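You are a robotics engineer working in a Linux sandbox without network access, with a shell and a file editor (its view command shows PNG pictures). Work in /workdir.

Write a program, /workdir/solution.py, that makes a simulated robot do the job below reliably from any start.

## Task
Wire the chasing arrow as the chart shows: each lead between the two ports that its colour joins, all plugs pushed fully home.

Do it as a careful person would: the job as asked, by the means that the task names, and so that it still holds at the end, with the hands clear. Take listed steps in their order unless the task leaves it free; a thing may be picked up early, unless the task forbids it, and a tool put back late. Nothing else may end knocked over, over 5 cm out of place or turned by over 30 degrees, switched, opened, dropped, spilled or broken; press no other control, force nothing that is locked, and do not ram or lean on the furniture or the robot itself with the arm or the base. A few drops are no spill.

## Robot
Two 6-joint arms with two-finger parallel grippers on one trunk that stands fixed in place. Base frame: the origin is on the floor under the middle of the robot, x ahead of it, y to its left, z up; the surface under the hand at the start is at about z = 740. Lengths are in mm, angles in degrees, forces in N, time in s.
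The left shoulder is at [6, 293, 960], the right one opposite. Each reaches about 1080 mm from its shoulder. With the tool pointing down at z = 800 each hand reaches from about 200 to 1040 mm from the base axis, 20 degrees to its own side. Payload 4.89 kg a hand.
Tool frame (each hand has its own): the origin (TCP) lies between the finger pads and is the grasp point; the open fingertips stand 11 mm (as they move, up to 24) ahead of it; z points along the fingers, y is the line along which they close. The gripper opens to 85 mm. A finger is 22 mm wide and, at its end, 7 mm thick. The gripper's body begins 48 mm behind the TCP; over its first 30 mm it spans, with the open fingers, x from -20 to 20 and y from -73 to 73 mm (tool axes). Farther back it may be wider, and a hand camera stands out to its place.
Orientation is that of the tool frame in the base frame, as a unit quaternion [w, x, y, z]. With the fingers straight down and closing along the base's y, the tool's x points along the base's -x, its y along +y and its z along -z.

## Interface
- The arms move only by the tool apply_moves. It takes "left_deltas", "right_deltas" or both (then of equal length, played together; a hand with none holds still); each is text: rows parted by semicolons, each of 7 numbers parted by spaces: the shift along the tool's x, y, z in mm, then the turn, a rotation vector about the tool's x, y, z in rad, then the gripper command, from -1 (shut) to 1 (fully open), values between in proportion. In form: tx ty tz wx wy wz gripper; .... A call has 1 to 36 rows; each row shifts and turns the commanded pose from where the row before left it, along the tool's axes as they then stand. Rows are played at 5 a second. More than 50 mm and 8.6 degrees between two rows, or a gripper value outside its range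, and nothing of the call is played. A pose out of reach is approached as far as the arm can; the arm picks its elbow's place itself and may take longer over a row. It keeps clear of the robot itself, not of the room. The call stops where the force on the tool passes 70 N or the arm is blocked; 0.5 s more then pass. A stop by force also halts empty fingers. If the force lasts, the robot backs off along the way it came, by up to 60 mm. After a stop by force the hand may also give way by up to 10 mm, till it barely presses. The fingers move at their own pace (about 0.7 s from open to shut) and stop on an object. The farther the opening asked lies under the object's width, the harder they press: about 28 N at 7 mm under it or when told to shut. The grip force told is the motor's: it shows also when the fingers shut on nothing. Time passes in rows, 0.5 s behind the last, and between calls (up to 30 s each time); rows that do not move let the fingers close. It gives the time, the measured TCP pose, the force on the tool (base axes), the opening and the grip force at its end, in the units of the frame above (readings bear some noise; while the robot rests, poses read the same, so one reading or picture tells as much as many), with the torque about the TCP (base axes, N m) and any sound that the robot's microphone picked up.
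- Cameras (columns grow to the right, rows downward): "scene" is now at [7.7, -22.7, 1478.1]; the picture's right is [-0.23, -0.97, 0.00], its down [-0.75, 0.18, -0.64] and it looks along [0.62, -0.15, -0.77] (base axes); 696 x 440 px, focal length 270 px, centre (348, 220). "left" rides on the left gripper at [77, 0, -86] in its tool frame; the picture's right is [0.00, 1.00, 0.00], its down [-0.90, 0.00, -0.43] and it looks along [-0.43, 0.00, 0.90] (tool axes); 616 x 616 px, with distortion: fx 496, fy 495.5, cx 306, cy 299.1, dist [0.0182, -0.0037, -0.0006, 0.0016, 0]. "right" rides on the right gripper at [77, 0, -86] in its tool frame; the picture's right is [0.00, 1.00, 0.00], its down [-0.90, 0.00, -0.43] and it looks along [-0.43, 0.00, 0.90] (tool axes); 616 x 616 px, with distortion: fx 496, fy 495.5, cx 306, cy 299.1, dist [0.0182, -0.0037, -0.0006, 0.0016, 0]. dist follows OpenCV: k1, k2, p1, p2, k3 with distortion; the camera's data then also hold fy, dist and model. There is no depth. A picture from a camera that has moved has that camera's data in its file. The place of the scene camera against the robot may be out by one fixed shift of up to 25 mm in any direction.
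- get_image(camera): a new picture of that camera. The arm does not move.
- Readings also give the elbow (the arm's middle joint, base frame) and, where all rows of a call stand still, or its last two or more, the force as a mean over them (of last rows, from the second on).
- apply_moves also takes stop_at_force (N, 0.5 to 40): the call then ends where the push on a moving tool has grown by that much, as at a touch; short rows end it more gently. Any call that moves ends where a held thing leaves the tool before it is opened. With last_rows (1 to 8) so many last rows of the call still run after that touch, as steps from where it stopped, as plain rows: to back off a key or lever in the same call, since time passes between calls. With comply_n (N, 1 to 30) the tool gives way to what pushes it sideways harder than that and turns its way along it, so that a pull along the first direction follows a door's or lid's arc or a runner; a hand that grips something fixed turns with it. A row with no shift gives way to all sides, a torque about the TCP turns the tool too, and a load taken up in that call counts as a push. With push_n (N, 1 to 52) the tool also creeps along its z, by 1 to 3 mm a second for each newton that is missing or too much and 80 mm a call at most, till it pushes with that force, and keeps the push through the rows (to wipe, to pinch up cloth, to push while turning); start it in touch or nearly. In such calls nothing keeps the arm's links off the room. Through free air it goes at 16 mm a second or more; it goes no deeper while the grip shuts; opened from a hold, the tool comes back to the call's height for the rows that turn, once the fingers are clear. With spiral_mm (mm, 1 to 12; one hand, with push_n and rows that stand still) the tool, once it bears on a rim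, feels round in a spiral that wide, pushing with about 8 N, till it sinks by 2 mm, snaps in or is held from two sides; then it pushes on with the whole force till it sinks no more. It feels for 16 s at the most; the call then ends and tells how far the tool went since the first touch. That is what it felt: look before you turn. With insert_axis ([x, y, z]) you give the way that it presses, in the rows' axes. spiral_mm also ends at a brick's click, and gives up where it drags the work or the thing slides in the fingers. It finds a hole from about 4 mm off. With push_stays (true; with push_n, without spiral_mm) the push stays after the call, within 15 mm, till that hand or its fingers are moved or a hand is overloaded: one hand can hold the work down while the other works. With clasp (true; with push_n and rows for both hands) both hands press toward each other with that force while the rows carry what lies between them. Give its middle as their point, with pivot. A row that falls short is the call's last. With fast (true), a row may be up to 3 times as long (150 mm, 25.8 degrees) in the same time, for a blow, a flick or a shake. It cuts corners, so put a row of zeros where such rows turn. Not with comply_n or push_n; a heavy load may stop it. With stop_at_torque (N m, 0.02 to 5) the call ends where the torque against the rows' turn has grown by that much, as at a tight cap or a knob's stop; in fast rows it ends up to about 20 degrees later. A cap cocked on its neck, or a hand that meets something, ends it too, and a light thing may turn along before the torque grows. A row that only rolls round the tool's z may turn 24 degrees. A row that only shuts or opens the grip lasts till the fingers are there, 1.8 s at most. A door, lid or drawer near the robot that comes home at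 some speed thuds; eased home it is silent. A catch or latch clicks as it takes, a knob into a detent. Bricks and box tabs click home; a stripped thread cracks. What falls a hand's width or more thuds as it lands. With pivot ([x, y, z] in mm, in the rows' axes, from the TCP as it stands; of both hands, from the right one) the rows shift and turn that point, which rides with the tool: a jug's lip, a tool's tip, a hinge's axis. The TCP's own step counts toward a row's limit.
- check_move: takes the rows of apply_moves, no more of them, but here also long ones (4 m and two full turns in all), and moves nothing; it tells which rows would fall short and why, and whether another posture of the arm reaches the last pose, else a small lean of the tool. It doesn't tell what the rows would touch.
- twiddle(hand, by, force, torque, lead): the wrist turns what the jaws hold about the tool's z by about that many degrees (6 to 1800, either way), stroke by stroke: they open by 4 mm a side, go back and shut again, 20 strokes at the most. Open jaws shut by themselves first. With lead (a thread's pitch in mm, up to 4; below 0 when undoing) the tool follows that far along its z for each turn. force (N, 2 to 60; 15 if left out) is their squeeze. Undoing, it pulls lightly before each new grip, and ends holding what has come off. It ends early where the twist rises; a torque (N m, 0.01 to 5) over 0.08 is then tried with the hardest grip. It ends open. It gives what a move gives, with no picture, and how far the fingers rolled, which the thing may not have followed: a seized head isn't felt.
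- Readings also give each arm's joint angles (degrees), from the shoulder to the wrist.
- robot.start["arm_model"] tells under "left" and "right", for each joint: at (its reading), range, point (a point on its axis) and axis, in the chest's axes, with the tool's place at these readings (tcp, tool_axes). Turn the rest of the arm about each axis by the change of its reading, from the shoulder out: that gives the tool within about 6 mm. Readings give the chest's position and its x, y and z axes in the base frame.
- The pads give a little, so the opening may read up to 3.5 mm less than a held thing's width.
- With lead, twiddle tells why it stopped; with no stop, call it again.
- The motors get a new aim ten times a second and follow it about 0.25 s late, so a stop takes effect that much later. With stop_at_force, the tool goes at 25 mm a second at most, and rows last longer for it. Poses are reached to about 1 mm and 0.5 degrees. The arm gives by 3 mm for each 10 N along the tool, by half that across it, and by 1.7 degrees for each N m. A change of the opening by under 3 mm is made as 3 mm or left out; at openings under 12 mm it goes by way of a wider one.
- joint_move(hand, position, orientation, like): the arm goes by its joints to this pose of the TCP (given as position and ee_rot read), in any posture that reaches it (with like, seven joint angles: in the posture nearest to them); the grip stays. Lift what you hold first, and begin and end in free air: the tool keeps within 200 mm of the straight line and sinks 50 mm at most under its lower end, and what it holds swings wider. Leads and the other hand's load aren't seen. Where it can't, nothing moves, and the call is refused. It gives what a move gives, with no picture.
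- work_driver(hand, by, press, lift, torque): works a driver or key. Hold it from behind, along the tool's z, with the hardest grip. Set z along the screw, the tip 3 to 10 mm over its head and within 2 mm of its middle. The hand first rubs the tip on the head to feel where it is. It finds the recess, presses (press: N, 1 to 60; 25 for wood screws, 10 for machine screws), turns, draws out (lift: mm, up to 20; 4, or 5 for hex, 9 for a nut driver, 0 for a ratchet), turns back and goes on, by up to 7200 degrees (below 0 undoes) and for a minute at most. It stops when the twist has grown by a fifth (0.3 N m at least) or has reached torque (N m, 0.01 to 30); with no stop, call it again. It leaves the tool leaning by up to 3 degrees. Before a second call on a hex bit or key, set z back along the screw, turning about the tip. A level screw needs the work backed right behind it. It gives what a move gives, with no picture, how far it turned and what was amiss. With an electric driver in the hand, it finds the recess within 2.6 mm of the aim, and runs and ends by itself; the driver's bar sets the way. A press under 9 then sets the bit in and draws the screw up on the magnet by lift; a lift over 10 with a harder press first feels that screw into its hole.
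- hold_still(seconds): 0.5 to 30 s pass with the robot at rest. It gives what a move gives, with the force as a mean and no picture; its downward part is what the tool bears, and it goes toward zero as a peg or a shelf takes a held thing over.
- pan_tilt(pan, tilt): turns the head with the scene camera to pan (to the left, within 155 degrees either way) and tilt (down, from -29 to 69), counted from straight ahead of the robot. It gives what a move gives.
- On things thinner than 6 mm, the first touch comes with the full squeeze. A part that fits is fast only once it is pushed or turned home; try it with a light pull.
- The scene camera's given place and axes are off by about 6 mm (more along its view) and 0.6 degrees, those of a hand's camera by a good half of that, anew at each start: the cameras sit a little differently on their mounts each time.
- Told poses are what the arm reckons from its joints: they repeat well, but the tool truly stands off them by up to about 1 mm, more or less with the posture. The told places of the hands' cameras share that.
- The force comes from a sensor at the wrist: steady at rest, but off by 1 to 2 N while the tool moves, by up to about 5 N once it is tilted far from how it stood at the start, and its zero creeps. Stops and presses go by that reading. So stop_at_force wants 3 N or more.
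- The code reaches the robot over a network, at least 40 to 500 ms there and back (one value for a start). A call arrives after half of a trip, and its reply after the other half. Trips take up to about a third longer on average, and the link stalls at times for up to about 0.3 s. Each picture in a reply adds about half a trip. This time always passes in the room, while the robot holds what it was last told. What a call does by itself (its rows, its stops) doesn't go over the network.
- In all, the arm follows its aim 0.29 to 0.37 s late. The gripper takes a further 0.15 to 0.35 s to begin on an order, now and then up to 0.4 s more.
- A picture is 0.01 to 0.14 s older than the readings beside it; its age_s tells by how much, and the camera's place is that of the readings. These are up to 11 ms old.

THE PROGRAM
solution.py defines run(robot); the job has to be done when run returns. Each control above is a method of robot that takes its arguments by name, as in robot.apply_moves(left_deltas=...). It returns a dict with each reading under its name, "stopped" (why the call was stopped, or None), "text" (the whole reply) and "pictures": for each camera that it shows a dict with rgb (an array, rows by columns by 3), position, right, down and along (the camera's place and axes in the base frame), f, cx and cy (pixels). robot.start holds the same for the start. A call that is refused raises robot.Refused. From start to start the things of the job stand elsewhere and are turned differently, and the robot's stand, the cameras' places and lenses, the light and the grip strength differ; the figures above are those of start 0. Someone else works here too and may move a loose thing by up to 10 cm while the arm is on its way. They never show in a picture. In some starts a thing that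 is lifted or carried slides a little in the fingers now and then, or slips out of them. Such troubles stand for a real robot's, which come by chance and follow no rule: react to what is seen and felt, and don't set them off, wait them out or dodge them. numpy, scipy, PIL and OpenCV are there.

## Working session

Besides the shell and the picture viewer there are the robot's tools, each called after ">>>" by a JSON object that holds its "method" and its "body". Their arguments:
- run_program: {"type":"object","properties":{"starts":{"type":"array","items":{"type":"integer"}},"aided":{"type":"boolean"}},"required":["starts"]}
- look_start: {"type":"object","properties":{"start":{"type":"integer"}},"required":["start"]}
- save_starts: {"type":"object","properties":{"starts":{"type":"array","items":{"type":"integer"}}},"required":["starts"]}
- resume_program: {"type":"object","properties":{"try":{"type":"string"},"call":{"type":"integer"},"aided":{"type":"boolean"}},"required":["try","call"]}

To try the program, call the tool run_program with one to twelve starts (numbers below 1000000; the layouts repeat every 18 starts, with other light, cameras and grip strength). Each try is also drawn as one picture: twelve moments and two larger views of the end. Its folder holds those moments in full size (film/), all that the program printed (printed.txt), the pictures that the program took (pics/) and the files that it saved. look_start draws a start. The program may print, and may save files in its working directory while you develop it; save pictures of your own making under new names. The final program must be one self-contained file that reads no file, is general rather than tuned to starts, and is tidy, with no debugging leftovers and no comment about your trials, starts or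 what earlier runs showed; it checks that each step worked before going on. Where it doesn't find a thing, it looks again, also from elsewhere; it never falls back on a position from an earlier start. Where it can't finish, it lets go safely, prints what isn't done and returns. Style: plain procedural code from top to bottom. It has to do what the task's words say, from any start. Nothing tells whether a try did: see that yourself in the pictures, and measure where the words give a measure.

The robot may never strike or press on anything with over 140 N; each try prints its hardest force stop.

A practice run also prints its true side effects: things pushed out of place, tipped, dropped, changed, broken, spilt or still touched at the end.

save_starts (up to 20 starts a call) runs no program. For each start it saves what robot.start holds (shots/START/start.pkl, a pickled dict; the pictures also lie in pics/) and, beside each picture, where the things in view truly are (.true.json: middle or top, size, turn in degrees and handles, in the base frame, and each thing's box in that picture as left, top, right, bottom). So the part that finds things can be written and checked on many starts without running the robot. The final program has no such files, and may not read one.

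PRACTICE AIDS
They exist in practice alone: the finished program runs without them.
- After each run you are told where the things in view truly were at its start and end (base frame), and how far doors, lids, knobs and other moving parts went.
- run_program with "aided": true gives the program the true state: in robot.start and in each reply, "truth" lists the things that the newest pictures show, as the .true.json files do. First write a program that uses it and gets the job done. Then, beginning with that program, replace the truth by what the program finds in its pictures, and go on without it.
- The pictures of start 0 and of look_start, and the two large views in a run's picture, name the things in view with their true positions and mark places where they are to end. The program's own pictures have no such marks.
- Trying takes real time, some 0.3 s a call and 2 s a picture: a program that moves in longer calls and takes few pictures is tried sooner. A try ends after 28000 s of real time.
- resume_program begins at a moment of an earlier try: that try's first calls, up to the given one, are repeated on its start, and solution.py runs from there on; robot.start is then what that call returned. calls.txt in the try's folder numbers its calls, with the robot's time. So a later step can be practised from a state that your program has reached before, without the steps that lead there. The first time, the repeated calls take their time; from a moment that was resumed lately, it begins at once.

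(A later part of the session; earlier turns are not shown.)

View /workdir/v/sc0.png

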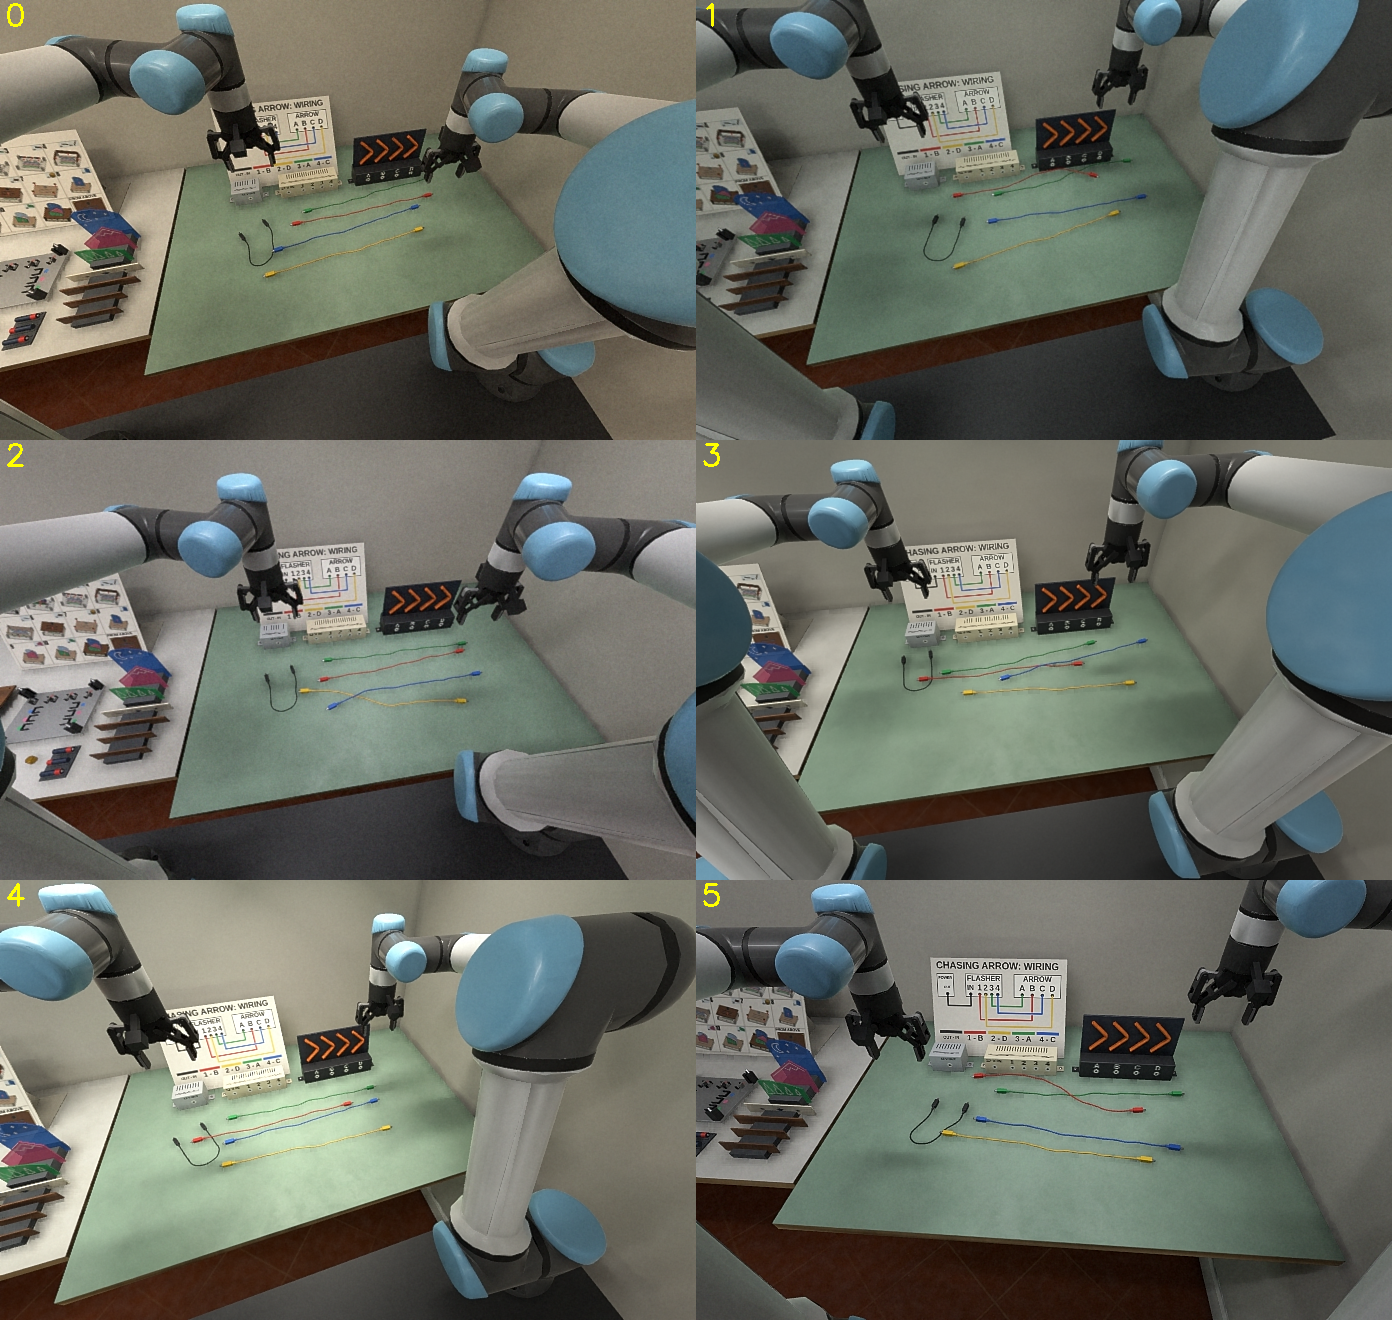

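View /workdir/v/sc1.png

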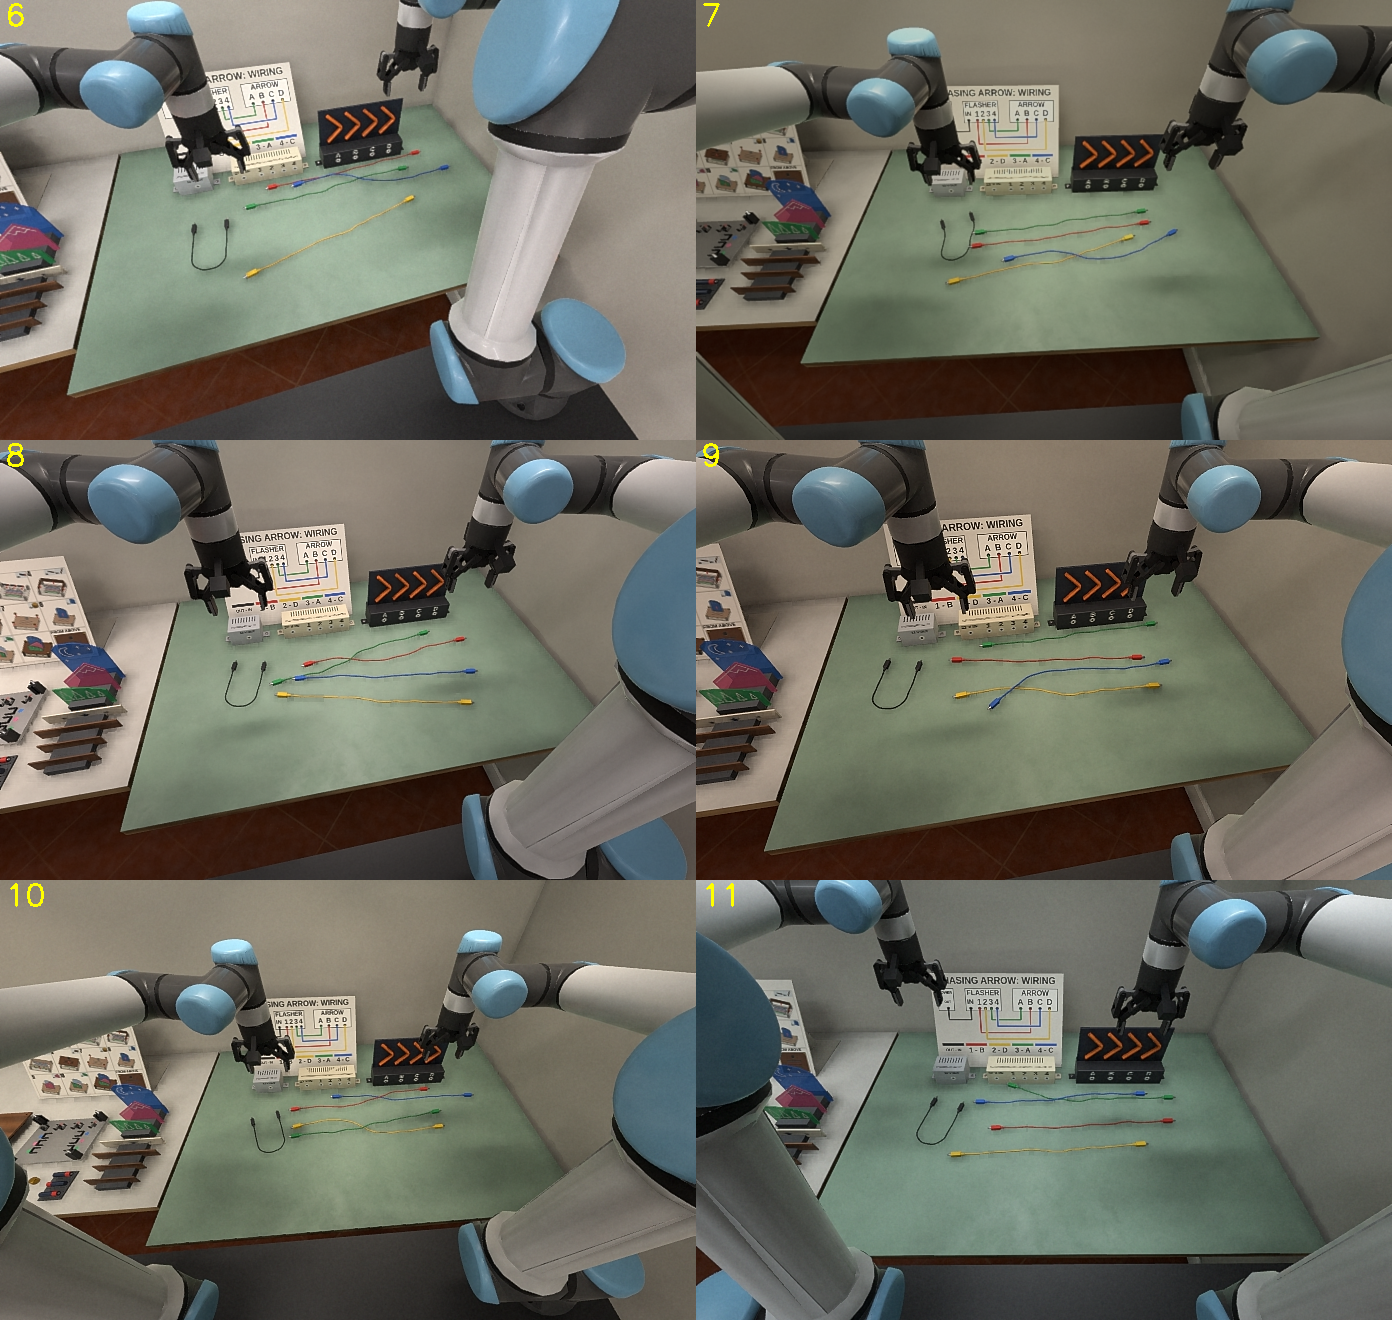

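View /workdir/v/sc2.png

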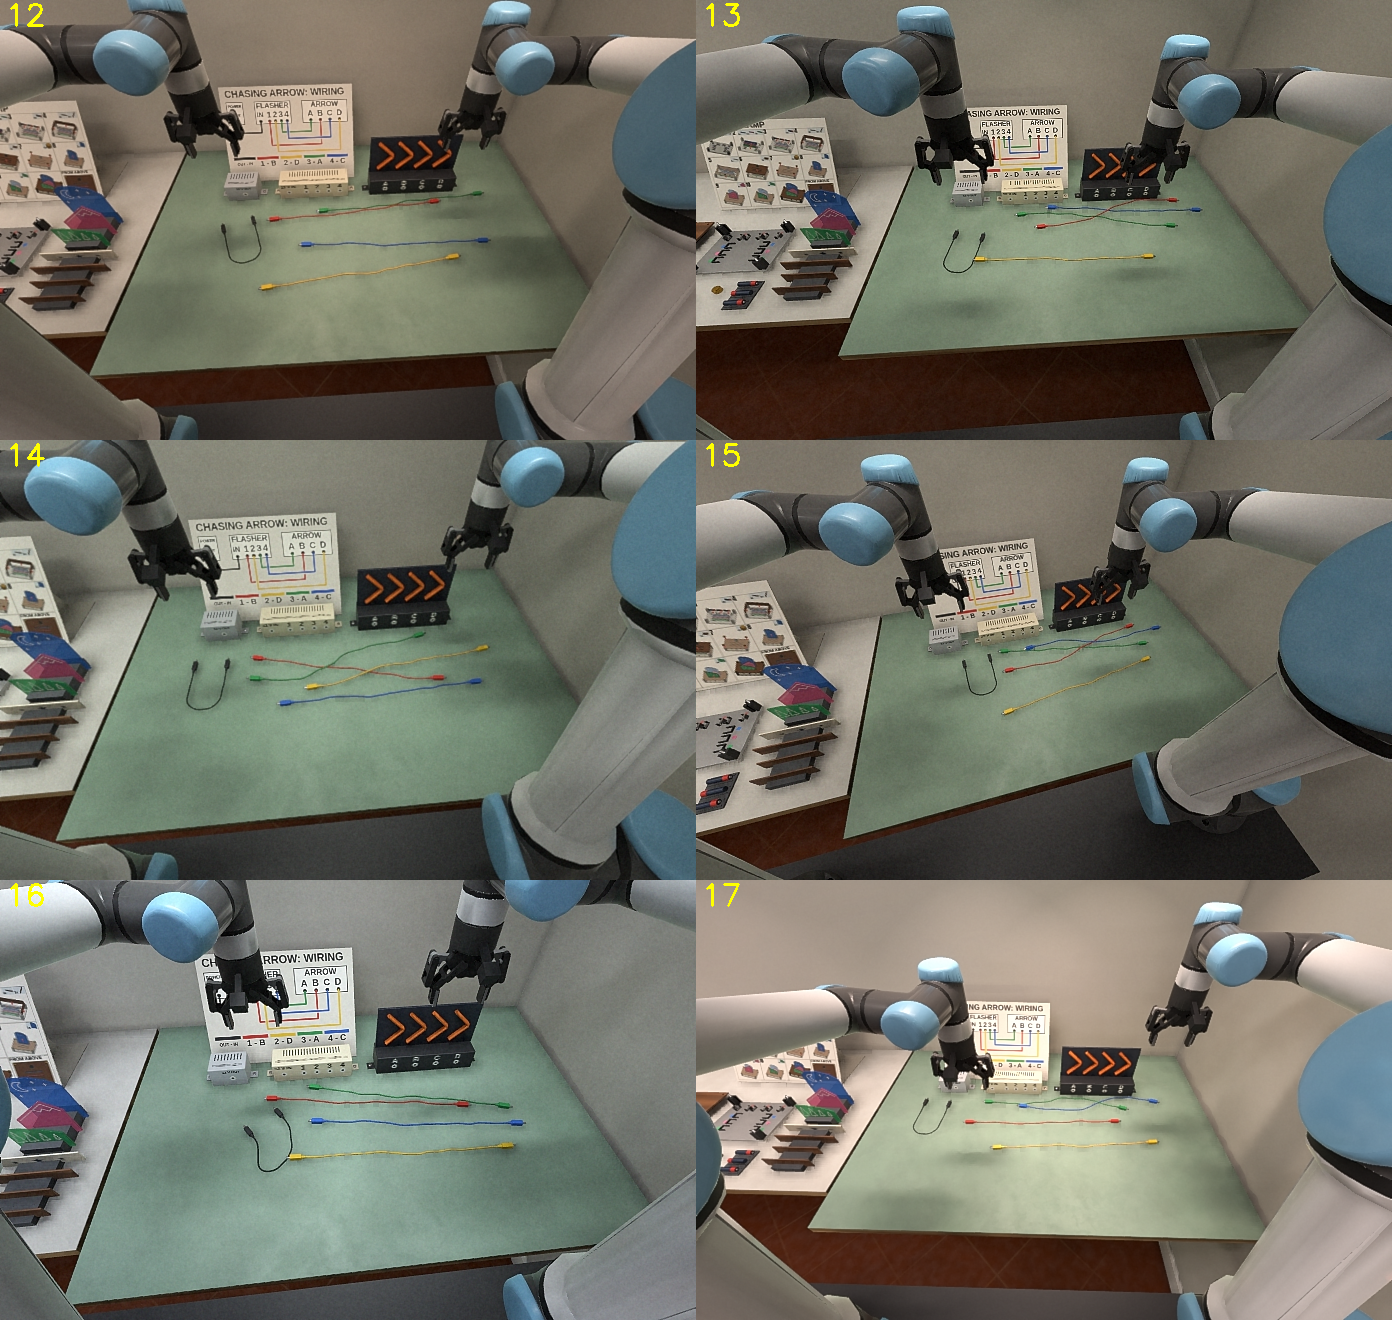

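```bash
cd /workdir; python3 -c "
import json,pickle
for s in range(18):
    d=pickle.load(open(f'shots/{s}/start.pkl','rb'))
    print(s,d['left_position'],d['right_position'],d['chest position'],d['head pan, tilt'],d['pictures']['scene']['position'],d['pictures']['scene']['f'],d['pictures']['left']['f'],d['pictures']['right']['f'])
    t=json.load(open(f'shots/{s}/pics/000_scene.true.json'))['things']
    print('    ',' | '.join(f\"{x['name'][:3]} {int(x['centre'][0])},{int(x['centre'][1])},{int(x['centre'][2])} y{int(x['yaw'])} t{x['tilt']}\" for x in t if 'plug' in x['name']), [x['name'] for x in t if 'plug' not in x['name'] and 'lead' not in x['name']])
"
python3 -c "
import cv2,numpy as np
for c in ('left','right'):
  for g in range(3):
    ims=[]
    for s in range(g*6,g*6+6):
        im=cv2.imread(f'shots/{s}/pics/000_{c}.png')
        cv2.putText(im,str(s),(5,25),0,1,(0,255,255),2)
        ims.append(im)
    cv2.imwrite(f'v/{c}{g}.png',np.vstack([np.hstack(ims[i:i+3]) for i in (0,3)]))
"
```

```text
0 [555.9, 64.7, 1074.3] [487.3, -420.6, 1001.3] [-0.1, -0.2, 960.3] [-13.6, 50.3] [   7.7  -22.7 1478.1] 270.0 496.0 496.0
     yel 446,97,746 y7 t90 | yel 503,-412,746 y-174 t90 | blu 531,66,746 y9 t91 | blu 604,-441,746 y-172 t90 | red 627,-3,746 y3 t90 | red 651,-515,746 y-178 t90 | gre 677,-51,746 y7 t90 | gre 744,-559,746 y-172 t90 | bla 611,181,746 y-62 t90 | bla 653,101,746 y-62 t90 []
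1 [622.0, 201.5, 1062.8] [699.0, -368.4, 1031.4] [-0.0, -0.0, 960.1] [-12.0, 52.5] [   5.4  -19.5 1474.4] 285.3 496.0 496.0
     yel 429,147,746 y10 t90 | yel 518,-357,746 y-170 t90 | blu 570,38,746 y0 t90 | blu 567,-475,746 y179 t90 | red 707,145,746 y3 t90 | red 701,-345,747 y148 t88 | gre 684,7,746 y6 t90 | gre 751,-495,746 y171 t90 | bla 615,217,746 y-108 t90 | bla 587,131,746 y-108 t90 ['wiring chart']
2 [552.2, 96.5, 1033.9] [459.3, -402.3, 1037.7] [0.1, 0.1, 960.1] [-9.6, 51.3] [   7.7  -15.8 1476.3] 262.9 496.0 496.0
     yel 505,63,746 y-6 t90 | yel 388,-429,746 y166 t90 | blu 434,-19,746 y20 t89 | blu 483,-526,746 y-178 t90 | red 541,-3,746 y6 t90 | red 590,-514,746 y-175 t90 | gre 624,-27,746 y0 t90 | gre 625,-539,746 y-180 t90 | bla 577,187,746 y-75 t90 | bla 601,100,746 y-75 t90 ['wiring chart']
3 [670.7, 250.0, 1027.5] [588.1, -280.3, 1078.2] [0.1, 0.1, 960.1] [-8.0, 48.8] [  11.5  -13.7 1480.6] 286.9 496.0 496.0
     yel 535,143,746 y-4 t90 | yel 500,-368,746 y176 t90 | blu 579,26,746 y13 t90 | blu 676,-477,746 y-170 t90 | red 611,288,746 y-2 t89 | red 603,-223,746 y178 t90 | gre 630,217,746 y3 t90 | gre 695,-291,746 y-170 t90 | bla 706,367,746 y-81 t90 | bla 720,278,746 y-81 t90 ['wiring chart']
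4 [585.4, 202.0, 1108.4] [695.0, -341.4, 1015.3] [-0.0, 0.1, 960.0] [-17.8, 46.5] [  10.4  -30.9 1484.5] 272.4 496.0 496.0
     yel 533,193,746 y-2 t90 | yel 513,-320,746 y178 t90 | blu 617,184,746 y4 t90 | blu 644,-328,746 y-177 t90 | red 654,283,747 y1 t87 | red 659,-230,746 y-180 t90 | gre 719,172,746 y-1 t90 | gre 715,-341,746 y179 t90 | bla 668,348,746 y-63 t90 | bla 708,267,746 y-63 t90 []
5 [582.3, 330.5, 1031.3] [648.9, -305.8, 1100.1] [-0.1, -0.0, 959.9] [3.7, 45.2] [  16.7    6.6 1486.9] 360.8 496.0 496.0
     yel 613,290,746 y-5 t91 | yel 563,-220,746 y174 t90 | blu 667,212,746 y-6 t90 | blu 606,-297,746 y173 t90 | red 845,255,746 y11 t90 | red 731,-219,746 y-175 t90 | gre 783,173,746 y0 t90 | gre 805,-339,746 y-177 t90 | bla 719,354,746 y-97 t90 | bla 708,264,746 y-97 t90 []
6 [554.8, 70.7, 1021.3] [693.4, -397.7, 1064.8] [-0.2, 0.1, 960.0] [-16.3, 50.2] [   6.6  -27.2 1478.1] 325.4 496.0 496.0
     yel 471,70,746 y15 t90 | yel 603,-425,746 y-165 t90 | blu 763,-104,746 y11 t90 | blu 706,-599,746 y-177 t90 | red 773,-25,746 y4 t90 | red 807,-536,746 y-177 t90 | gre 706,50,746 y4 t90 | gre 742,-460,746 y178 t90 | bla 665,213,746 y-94 t90 | bla 658,123,746 y-94 t90 []
7 [586.7, 166.1, 1009.4] [527.5, -338.8, 1082.5] [0.0, -0.1, 960.1] [-2.6, 47.8] [  13.6   -4.6 1482.2] 321.1 496.0 496.0
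     yel 485,197,746 y15 t90 | yel 611,-299,746 y-163 t90 | blu 551,53,746 y16 t90 | blu 625,-435,746 y-153 t90 | red 602,147,746 y8 t90 | red 667,-361,746 y-173 t90 | gre 652,143,746 y7 t90 | gre 717,-365,746 y-173 t90 | bla 689,258,746 y-71 t90 | bla 718,173,746 y-71 t90 ['wiring chart']
8 [553.2, 88.1, 1088.2] [568.3, -412.3, 1062.1] [-0.1, 0.2, 959.9] [-10.4, 47.8] [  12.1  -18.1 1482.3] 318.2 496.0 496.0
     yel 582,54,746 y-13 t90 | yel 460,-444,746 y166 t90 | blu 634,2,746 y-5 t90 | blu 563,-506,746 y171 t90 | red 685,-30,746 y12 t90 | red 698,-533,746 y-178 t90 | gre 632,67,746 y13 t90 | gre 751,-426,746 y-171 t90 | bla 720,192,746 y-102 t90 | bla 701,104,746 y-102 t90 []
9 [554.8, 78.0, 1067.7] [573.9, -352.4, 1043.9] [-0.1, -0.0, 960.1] [-9.2, 47.1] [  13.2  -16.1 1483.4] 353.5 496.0 496.0
     yel 604,87,746 y7 t90 | yel 556,-418,746 y174 t90 | blu 563,5,747 y41 t88 | blu 633,-479,746 y-176 t90 | red 732,99,746 y-7 t90 | red 662,-409,746 y172 t90 | gre 779,12,746 y1 t90 | gre 793,-501,746 y-178 t90 | bla 745,290,746 y-103 t90 | bla 725,203,746 y-103 t90 []
10 [534.5, 169.2, 1024.9] [552.1, -308.9, 1022.9] [-0.1, -0.2, 959.9] [-4.6, 49.0] [  11.8   -7.9 1480.1] 259.4 496.0 496.0
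     yel 540,138,746 y14 t90 | yel 501,-356,746 y-177 t90 | blu 669,-5,746 y0 t90 | blu 637,-513,746 y176 t90 | red 618,150,746 y8 t90 | red 681,-353,746 y179 t90 | gre 501,142,746 y7 t90 | gre 567,-365,746 y-173 t90 | bla 571,295,746 y-73 t90 | bla 598,209,746 y-73 t90 ['wiring chart']
11 [670.5, 302.1, 1075.2] [565.4, -209.8, 1074.3] [0.0, -0.1, 959.9] [-0.1, 50.0] [ 1.0800e+01 -1.0000e-01  1.4784e+03] 305.0 496.0 496.0
     yel 446,243,746 y4 t90 | yel 478,-269,746 y-177 t90 | blu 633,201,746 y0 t90 | blu 667,-308,746 y179 t90 | red 534,143,746 y3 t90 | red 559,-368,746 y-178 t90 | gre 704,106,746 y-23 t90 | gre 652,-395,746 y-180 t90 | bla 633,345,746 y-104 t90 | bla 612,258,746 y-104 t90 ['wiring chart']
12 [602.6, 268.5, 1054.8] [658.0, -319.8, 1007.8] [-0.0, 0.0, 959.9] [-3.6, 49.0] [  11.9   -6.2 1480.2] 318.1 496.0 496.0
     yel 436,195,746 y8 t90 | yel 502,-313,746 y-173 t90 | blu 569,97,746 y-1 t90 | blu 555,-415,746 y178 t90 | red 672,199,746 y6 t90 | red 719,-311,746 y-175 t90 | gre 699,48,746 y5 t90 | gre 747,-462,746 y-175 t90 | bla 642,347,746 y-71 t90 | bla 672,262,746 y-71 t90 ['wiring chart']
13 [545.5, 129.1, 1097.9] [591.4, -297.7, 1043.2] [-0.1, -0.0, 960.1] [-4.0, 43.9] [  18.2   -7.3 1489.2] 313.2 496.0 496.0
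     yel 613,145,746 y-2 t91 | yel 593,-367,746 y178 t90 | blu 836,-90,746 y-4 t90 | blu 791,-600,746 y175 t90 | red 742,-48,746 y6 t90 | red 848,-537,746 y170 t90 | gre 806,18,746 y6 t90 | gre 720,-484,746 y171 t90 | bla 723,232,746 y-102 t90 | bla 704,144,746 y-102 t90 []
14 [541.0, 254.1, 1059.1] [636.7, -352.7, 1017.5] [-0.1, 0.0, 959.9] [-5.4, 50.3] [  10.    -9.1 1478.1] 329.1 496.0 496.0
     yel 515,42,746 y5 t90 | yel 605,-460,746 y-171 t90 | blu 471,111,746 y3 t90 | blu 492,-401,746 y-178 t90 | red 630,195,746 y-12 t90 | red 513,-303,746 y175 t90 | gre 558,197,746 y-10 t90 | gre 677,-287,746 y-165 t90 | bla 618,369,746 y-91 t90 | bla 616,279,746 y-91 t90 ['wiring chart']
15 [552.6, 93.1, 1058.4] [521.3, -347.1, 1035.4] [0.1, -0.1, 960.0] [-15.0, 50.6] [   6.7  -25.  1477.4] 269.9 496.0 496.0
     yel 420,-15,746 y10 t90 | yel 504,-520,746 y-171 t90 | blu 658,-133,749 y11 t94 | blu 638,-636,746 y179 t90 | red 577,-44,746 y2 t90 | red 674,-540,746 y-171 t90 | gre 667,-42,746 y-11 t90 | gre 577,-547,746 y173 t90 | bla 643,103,746 y-86 t90 | bla 650,13,746 y-86 t90 ['wiring chart']
16 [605.1, 128.0, 1036.1] [568.4, -265.5, 1087.0] [-0.1, 0.0, 960.0] [-6.3, 50.2] [  10.1  -10.6 1478.2] 357.3 496.0 496.0
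     yel 459,79,746 y-2 t91 | yel 438,-433,746 y178 t90 | blu 562,24,746 y-6 t90 | blu 502,-485,746 y173 t90 | red 650,141,746 y-7 t90 | red 576,-366,746 y170 t90 | gre 679,25,746 y-14 t90 | gre 560,-474,746 y162 t90 | bla 547,195,746 y-55 t90 | bla 598,122,746 y-55 t90 ['wiring chart']
17 [561.9, 200.8, 1012.3] [664.3, -325.4, 1088.8] [-0.1, 0.0, 960.1] [1.3, 45.1] [  17.     2.4 1487. ] 279.4 496.0 496.0
     yel 559,153,746 y4 t90 | yel 595,-358,746 y-176 t90 | blu 747,84,746 y-7 t90 | blu 787,-410,746 y164 t90 | red 663,265,746 y3 t90 | red 683,-247,746 y-178 t90 | gre 765,214,746 y-1 t90 | gre 748,-287,746 y163 t90 | bla 755,448,746 y-95 t90 | bla 747,359,746 y-95 t90 []
```

View /workdir/v/left0.png

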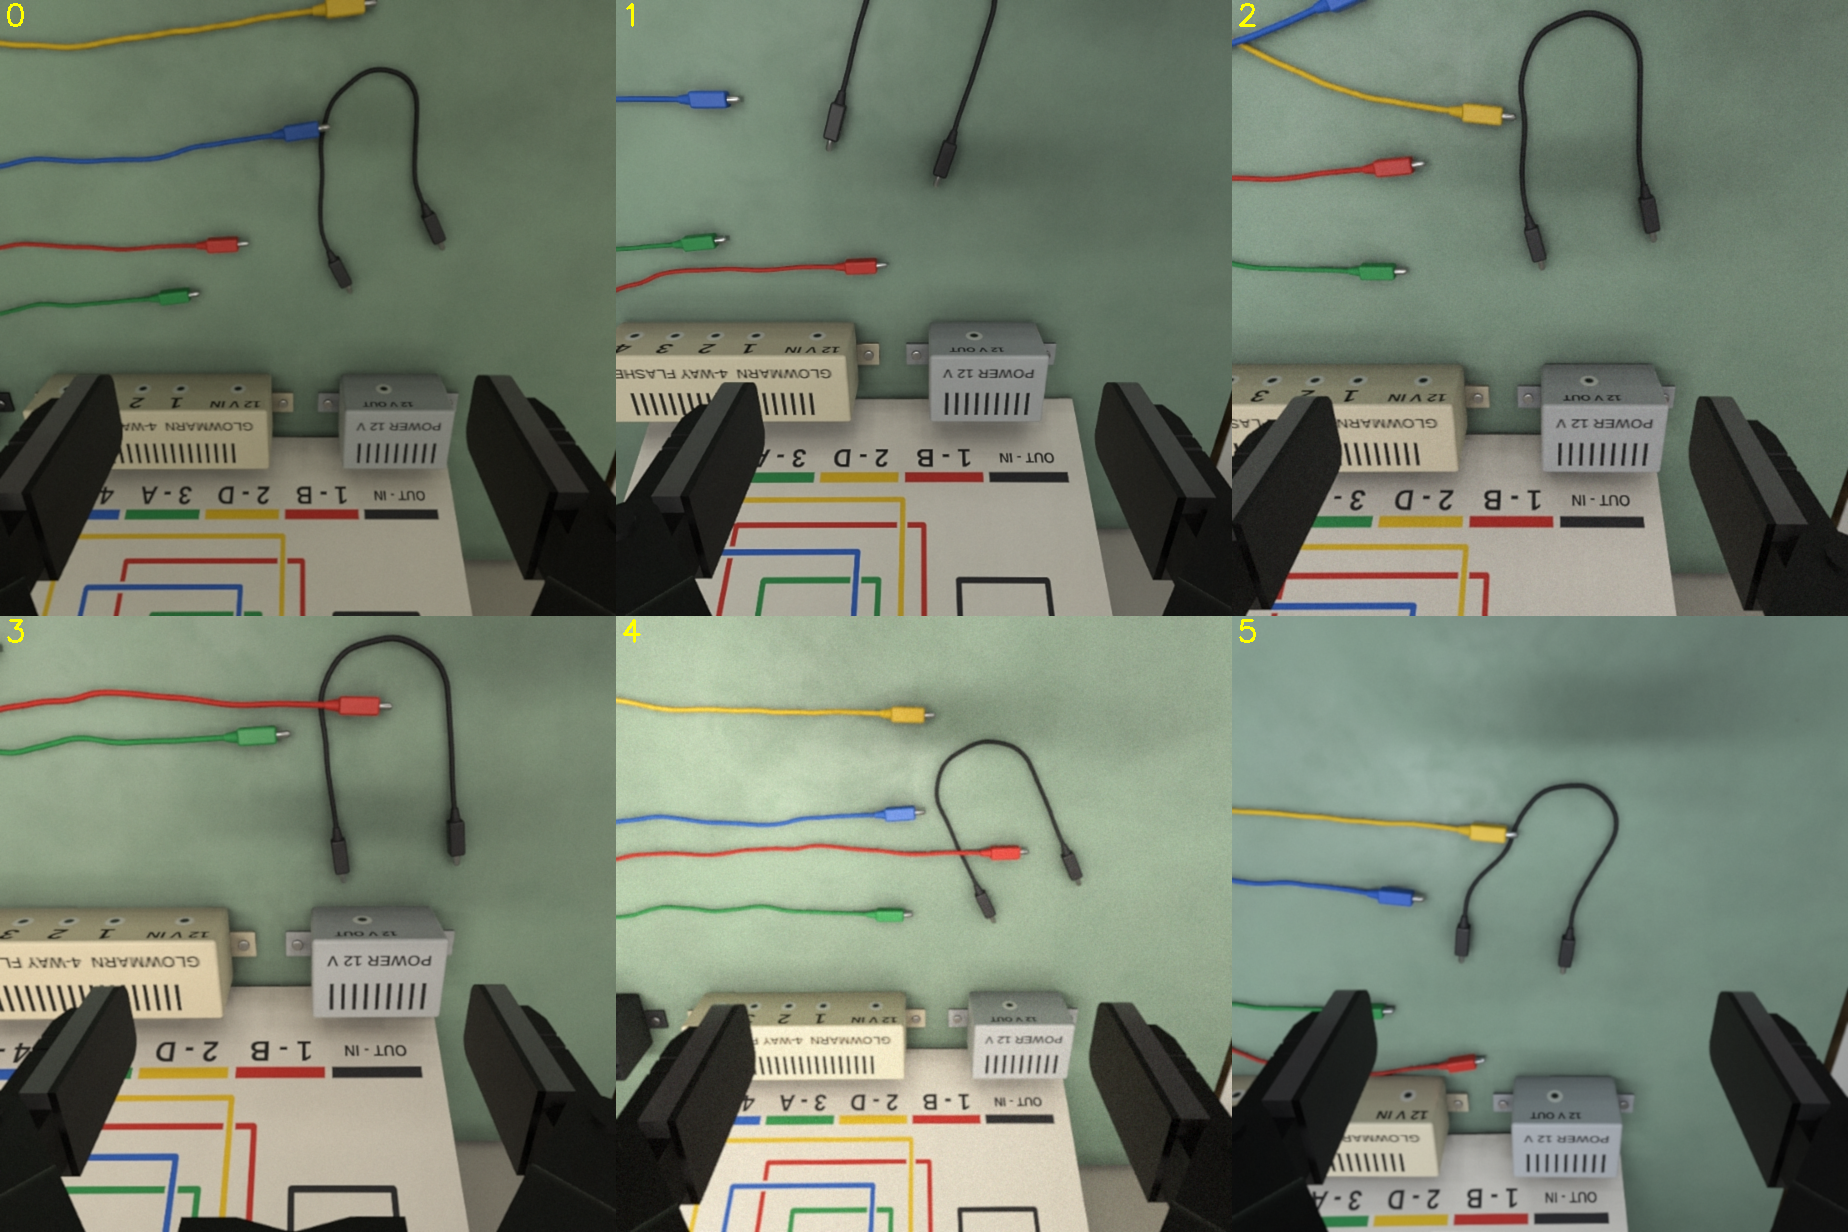

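```bash
cd /workdir; cat > lib0.py <<'EOF'
import numpy as np, cv2, pickle, time
from scipy.spatial.transform import Rotation as Rot

def quatR(q):
    return Rot.from_quat([q[1],q[2],q[3],q[0]]).as_matrix()
def toolR(yaw=0.,tilt=0.):
    """yaw about base z; tilt: fingers lean forward (deg)"""
    return Rot.from_euler('z',yaw,degrees=True).as_matrix()@Rot.from_euler('y',-tilt,degrees=True).as_matrix()@np.diag([-1.,1,-1])
S={}
def note(r):
    S['last']=r
    return r
def pose(h):
    r=S['last']; return np.array(r[h+'_position'],float),quatR(r[h+'_ee_rot'])
def rows_to(p0,R0,p1,R1,g,step=45.,ang=8.,n=None):
    rv=Rot.from_matrix(R0.T@R1).as_rotvec()
    if n is None: n=max(1,int(np.ceil(max(np.linalg.norm(p1-p0)/step,np.degrees(np.linalg.norm(rv))/ang))))
    out=[];R=R0
    for i in range(n):
        out.append(list(R.T@(p1-p0)/n)+list(rv/n)+[g]); R=R@Rot.from_rotvec(rv/n).as_matrix()
    return out
def txt(rows): return '; '.join(' '.join('%.5f'%v for v in r) for r in rows)
def go(robot,h,p,R,g,step=45.,still=0,**k):
    p0,R0=pose(h)
    rows=rows_to(p0,R0,np.array(p,float),R,g,step)+[[0]*6+[g]]*still
    t=time.time()
    for i in range(0,len(rows),36):
        r=note(robot.apply_moves(**{h+'_deltas':txt(rows[i:i+36])},**k))
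    print('go',h,np.round(p,1),'->',r[h+'_position'],r[h+'_force'],r[h+'_finger_gap'],r['stopped'],list(r.get('pictures',{})),'t',r['clock'],'real %.1f'%(time.time()-t))
    return r
N=[0]
def snap(robot,h,tag=''):
    t=time.time()
    r=robot.get_image(camera=h)
    d=dict(r['pictures'][h]); d['reply']={k:v for k,v in r.items() if k!='pictures'}; d['last']={k:v for k,v in S['last'].items() if k!='pictures'}
    pickle.dump(d,open('snap_%03d_%s%s.pkl'%(N[0],h,tag),'wb')); N[0]+=1
    print('snap',N[0]-1,'real %.1f'%(time.time()-t))
    return r
EOF
cat lib0.py > solution.py; cat >> solution.py <<'EOF'
def run(robot):
    note(robot.start)
    r=go(robot,'left',[600,300,1050],toolR(),1)
    print(r['text'])
    r=snap(robot,'left'); print(r['text'], r.keys())
    for y in (130,30,-70,-170):
        go(robot,'left',[690,y,840],toolR(0,25),1); snap(robot,'left')
    for y in (-100,0,110):
        go(robot,'left',[720,y,790],toolR(0,35),1); snap(robot,'left')
    go(robot,'left',[600,300,1050],toolR(),1)
    for y in (-480,-400,-320):
        go(robot,'right',[690,y,840],toolR(0,25),1); snap(robot,'right')
    for y in (-340,-440):
        go(robot,'right',[720,y,790],toolR(0,35),1); snap(robot,'right')
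    go(robot,'right',[640,-441,800],toolR(-82,0),1); snap(robot,'right')
    go(robot,'right',[604,-441,770],toolR(-82,0),0); snap(robot,'right')
EOF
```

```text
(no output)
```

>>> {"method": "run_program", "body": {"starts": [0]}}

```text
start 0: the program ran to its end; ended at 38 s after 31 calls; force stops 0; side effects: none; picture: runs/003_start0/film.png
truly, at the start (base frame, mm): yellow lead middle [474.0, -157.0, 742.0]; yellow plug middle [446.0, 97.0, 746.0], turned 7.0 degrees; yellow plug middle [503.0, -412.0, 746.0], turned -174.0 degrees; blue lead middle [567.0, -188.0, 742.0]; blue plug middle [531.0, 66.0, 746.0], turned 9.0 degrees; blue plug middle [604.0, -441.0, 746.0], turned -172.0 degrees; red lead middle [638.0, -259.0, 742.0]; red plug middle [627.0, -3.0, 746.0], turned 3.0 degrees; red plug middle [651.0, -515.0, 746.0], turned -178.0 degrees; green lead middle [711.0, -305.0, 742.0]; green plug middle [677.0, -51.0, 746.0], turned 7.0 degrees; green plug middle [744.0, -559.0, 746.0], turned -172.0 degrees; black lead middle [546.0, 118.0, 742.0]; black plug middle [611.0, 181.0, 746.0], turned -62.0 degrees; black plug middle [653.0, 101.0, 746.0], turned -62.0 degrees
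truly, at the end (base frame, mm): yellow lead middle [474.0, -157.0, 742.0]; yellow plug middle [446.0, 97.0, 746.0], turned 7.0 degrees; yellow plug middle [503.0, -412.0, 746.0], turned -174.0 degrees; blue lead middle [567.0, -188.0, 742.0]; blue plug middle [531.0, 66.0, 746.0], turned 9.0 degrees; blue plug middle [604.0, -441.0, 746.0], turned -172.0 degrees; red lead middle [638.0, -259.0, 742.0]; red plug middle [627.0, -3.0, 746.0], turned 3.0 degrees; red plug middle [651.0, -515.0, 746.0], turned -178.0 degrees; green lead middle [711.0, -305.0, 742.0]; green plug middle [677.0, -51.0, 746.0], turned 7.0 degrees; black lead middle [546.0, 118.0, 742.0]; black plug middle [611.0, 181.0, 746.0], turned -62.0 degrees; black plug middle [653.0, 101.0, 746.0], turned -62.0 degrees; blue pane middle [687.0, 565.0, 822.0], turned -90.0 degrees; pink pane middle [643.0, 565.0, 805.0], turned -90.0 degrees
]
left_ee_rot: [-0.001, 0.001, 1.0, -0.002]
left_force: [0.5, -0.2, 0.9]
left_wrist_torque: [0.03, 0.07, -0.01]
left_finger_gap: 85.1
left_gripper_force: 0.1
left_joint angles: [-1.5, 7.4, 0.0, 95.7, 103.0, 89.8, -1.6]
left_elbow: [115.0, 415.0, 1381.1]
right_position: [487.2, -420.6, 1001.5]
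right_ee_rot: [0.0, -0.001, 1.0, 0.001]
right_force: [0.0, 0.0, 0.2]
right_wrist_torque: [0.01, 0.0, 0.0]
right_finger_gap: 85.1
right_gripper_force: 0.0
right_joint angles: [-18.4, -8.3, 0.0, 118.8, 110.4, 89.9, -18.5]
right_elbow: [4.2, -393.9, 1381.0]
left joints allow a turn about the tool's z of: [170.0, -170.0]
chest position: [-0.1, -0.1, 960.3]
chest axes: [[1.0, 0.0001, 0.0], [-0.0001, 1.0, -0.0001], [0.0, 0.0001, 1.0]]
head pan, tilt: [-13.6, 50.3]
snap 0 real 1.0
taken dict_keys(['stopped', 'text', 'taken', 'pictures'])
go left [690 130 840] -> [691.2, 131.7, 840.1] [0.3, -0.2, 2.1] 85.1 None [] t 5.0 real 1.2
snap 1 real 1.1
go left [690  30 840] -> [689.4, 29.6, 839.3] [-0.2, 0.2, 1.7] 85.1 None [] t 7.1 real 0.8
snap 2 real 0.9
go left [690 -70 840] -> [689.9, -70.5, 840.0] [-0.5, 0.2, 2.4] 85.1 None [] t 9.2 real 0.7
snap 3 real 1.1
go left [ 690 -170  840] -> [690.4, -169.7, 840.4] [0.0, 0.6, 2.5] 85.1 None [] t 11.4 real 1.0
snap 4 real 1.0
go left [ 720 -100  790] -> [719.9, -99.9, 790.3] [-0.2, -0.5, 1.8] 85.1 None [] t 13.5 real 0.7
snap 5 real 0.9
go left [720   0 790] -> [719.8, 0.0, 790.1] [-0.7, 0.1, 2.5] 85.1 None [] t 15.5 real 0.8
snap 6 real 0.8
go left [720 110 790] -> [720.3, 109.8, 790.3] [-0.3, -0.4, 2.1] 85.1 None [] t 17.7 real 1.0
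snap 7 real 1.0
go left [ 600  300 1050] -> [600.1, 299.7, 1050.8] [0.3, -0.3, 0.6] 85.1 None [] t 20.8 real 1.2
go right [ 690 -480  840] -> [690.1, -479.6, 839.9] [0.1, -0.3, 1.0] 85.1 None [] t 23.3 real 1.0
snap 8 real 1.1
go right [ 690 -400  840] -> [690.3, -400.6, 839.7] [-0.4, -0.1, 0.5] 85.1 None [] t 25.2 real 0.8
snap 9 real 0.9
go right [ 690 -320  840] -> [689.9, -319.2, 840.0] [0.3, -0.5, 0.5] 85.1 None [] t 27.1 real 0.8
snap 10 real 0.9
go right [ 720 -340  790] -> [720.2, -339.8, 791.0] [-0.1, -0.2, 0.9] 85.1 None [] t 29.1 real 0.7
snap 11 real 1.1
go right [ 720 -440  790] -> [720.5, -440.8, 789.1] [-1.1, -0.3, 0.6] 85.1 None [] t 31.1 real 0.9
snap 12 real 0.9
go right [ 640 -441  800] -> [640.1, -440.8, 799.5] [-0.4, 0.6, -0.2] 85.1 None [] t 35.0 real 1.8
snap 13 real 1.2
go right [ 604 -441  770] -> [604.0, -440.6, 771.0] [0.1, -0.3, 0.5] 42.2 None [] t 37.6 real 1.5
snap 14 real 1.0
```

```bash
cd /workdir; ls runs/003_start0 runs/003_start0/*/ ; head -c 1500 runs/003_start0/printed.txt; cat runs/003_start0/calls.txt | head -5 | cut -c1-300; python3 -c "
import pickle,glob,cv2,numpy as np
fs=sorted(glob.glob('runs/003_start0/**/snap*.pkl',recursive=True)); print(fs)
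ims=[pickle.load(open(f,'rb'))['rgb'][:,:,::-1] for f in fs]
cv2.imwrite('v/a.png',np.vstack([np.hstack(ims[1:4]),np.hstack(ims[5:8])]))
cv2.imwrite('v/b.png',np.vstack([np.hstack(ims[8:11]),np.hstack([ims[11],ims[13],ims[14]])]))
"
```

```text
runs/003_start0:
calls.txt
film
film.png
pics
printed.txt
snap_000_left.pkl
snap_001_left.pkl
snap_002_left.pkl
snap_003_left.pkl
snap_004_left.pkl
snap_005_left.pkl
snap_006_left.pkl
snap_007_left.pkl
snap_008_right.pkl
snap_009_right.pkl
snap_010_right.pkl
snap_011_right.pkl
snap_012_right.pkl
snap_013_right.pkl
snap_014_right.pkl
solution.py

runs/003_start0/film/:
00_0s.png
01_5s.png
02_5s.png
03_11s.png
04_18s.png
05_18s.png
06_23s.png
07_23s.png
08_29s.png
09_35s.png
10_35s.png
11_38s.png

runs/003_start0/pics/:
000_left.json
000_left.png
000_right.json
000_right.png
000_scene.json
000_scene.png
002_left.json
002_left.png
005_left.json
005_left.png
007_left.json
007_left.png
009_left.json
009_left.png
012_left.json
012_left.png
014_left.json
014_left.png
016_left.json
016_left.png
019_left.json
019_left.png
023_right.json
023_right.png
025_right.json
025_right.png
027_right.json
027_right.png
030_right.json
030_right.png
032_right.json
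032_right.png
035_right.json
035_right.png
037_right.json
037_right.png
go left [ 600  300 1050] -> [599.7, 299.9, 1050.2] [0.5, -0.2, 0.9] 85.1 None [] t 2.1 real 0.9
clock: 2.1
left_position: [599.7, 299.9, 1050.2]
left_ee_rot: [-0.001, 0.001, 1.0, -0.002]
left_force: [0.5, -0.2, 0.9]
left_wrist_torque: [0.03, 0.07, -0.01]
left_finger_gap: 85.1
left_gripper_force: 0.1
left_joint angles: [-1.5, 7.4, 0.0, 95.7, 103.0, 89.8, -1.6]
left_elbow: [115.0, 415.0, 1381.1]
right_position: [487.2, -420.6, 1001.5]
right_ee_rot: [0.0, -0.001, 1.0, 0.001]
right_force: [0.0, 0.0, 0.2]
right_wrist_torque: [0.01, 0.0, 0.0]
right_finger_gap: 85.1
right_gripper_force: 0.0
right_joint angles: [-18.4, -8.3, 0.0, 118.8, 110.4, 89.9, -18.5]
right_elbow: [4.2, -393.9, 1381.0]
left joints allow a turn about the tool's z of: [170.0, -170.0]
chest position: [-0.1, -0.1, 960.3]
chest axes: [[1.0, 0.0001, 0.0], [-0.0001, 1.0, -0.0001], [0.0, 0.0001, 1.0]]
head pan, tilt: [-13.6, 50.3]
snap 0 real 1.0
taken dict_keys(['stopped', 'text', 'taken', 'pictures'])
go left [690 130 840] -> [691.2, 131.7, 840.1] [0.3, -0.2, 2.1] 85.1 None [] t 5.0 real 1.2
snap 1 real 1.1
go left [690  30 840] -> [689.4, 29.6, 839.3] [-0.2, 0.2, 1.7] 85.1 None [] t 7.1 real 0.8
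snap 2 real 0.9
go left [690 -70 840] -> [689.9, -70.5, 840.0] [-0.5, 0.2, 2.4] 85.1 None [] t 9.2 real 0.7
snap 3 real 1.1
go left [ 690 -170  840] -> [690.4, -169.7, 840.4] [0.0, 0.6, 2.5] 85.1 None [] t 11.4 real 1.0
snap 4 real 1.0
go left [ 720 -100  790] -> [719.9, -99.9, 790.3] [-0.2, -0.5, 1.8] 85.1 None [] t 13.5 rea1 2.1 s apply_moves
2 2.4 s get_image
3 5.0 s apply_moves
4 5.3 s get_image
5 7.1 s apply_moves
['runs/003_start0/snap_000_left.pkl', 'runs/003_start0/snap_001_left.pkl', 'runs/003_start0/snap_002_left.pkl', 'runs/003_start0/snap_003_left.pkl', 'runs/003_start0/snap_004_left.pkl', 'runs/003_start0/snap_005_left.pkl', 'runs/003_start0/snap_006_left.pkl', 'runs/003_start0/snap_007_left.pkl', 'runs/003_start0/snap_008_right.pkl', 'runs/003_start0/snap_009_right.pkl', 'runs/003_start0/snap_010_right.pkl', 'runs/003_start0/snap_011_right.pkl', 'runs/003_start0/snap_012_right.pkl', 'runs/003_start0/snap_013_right.pkl', 'runs/003_start0/snap_014_right.pkl']
```

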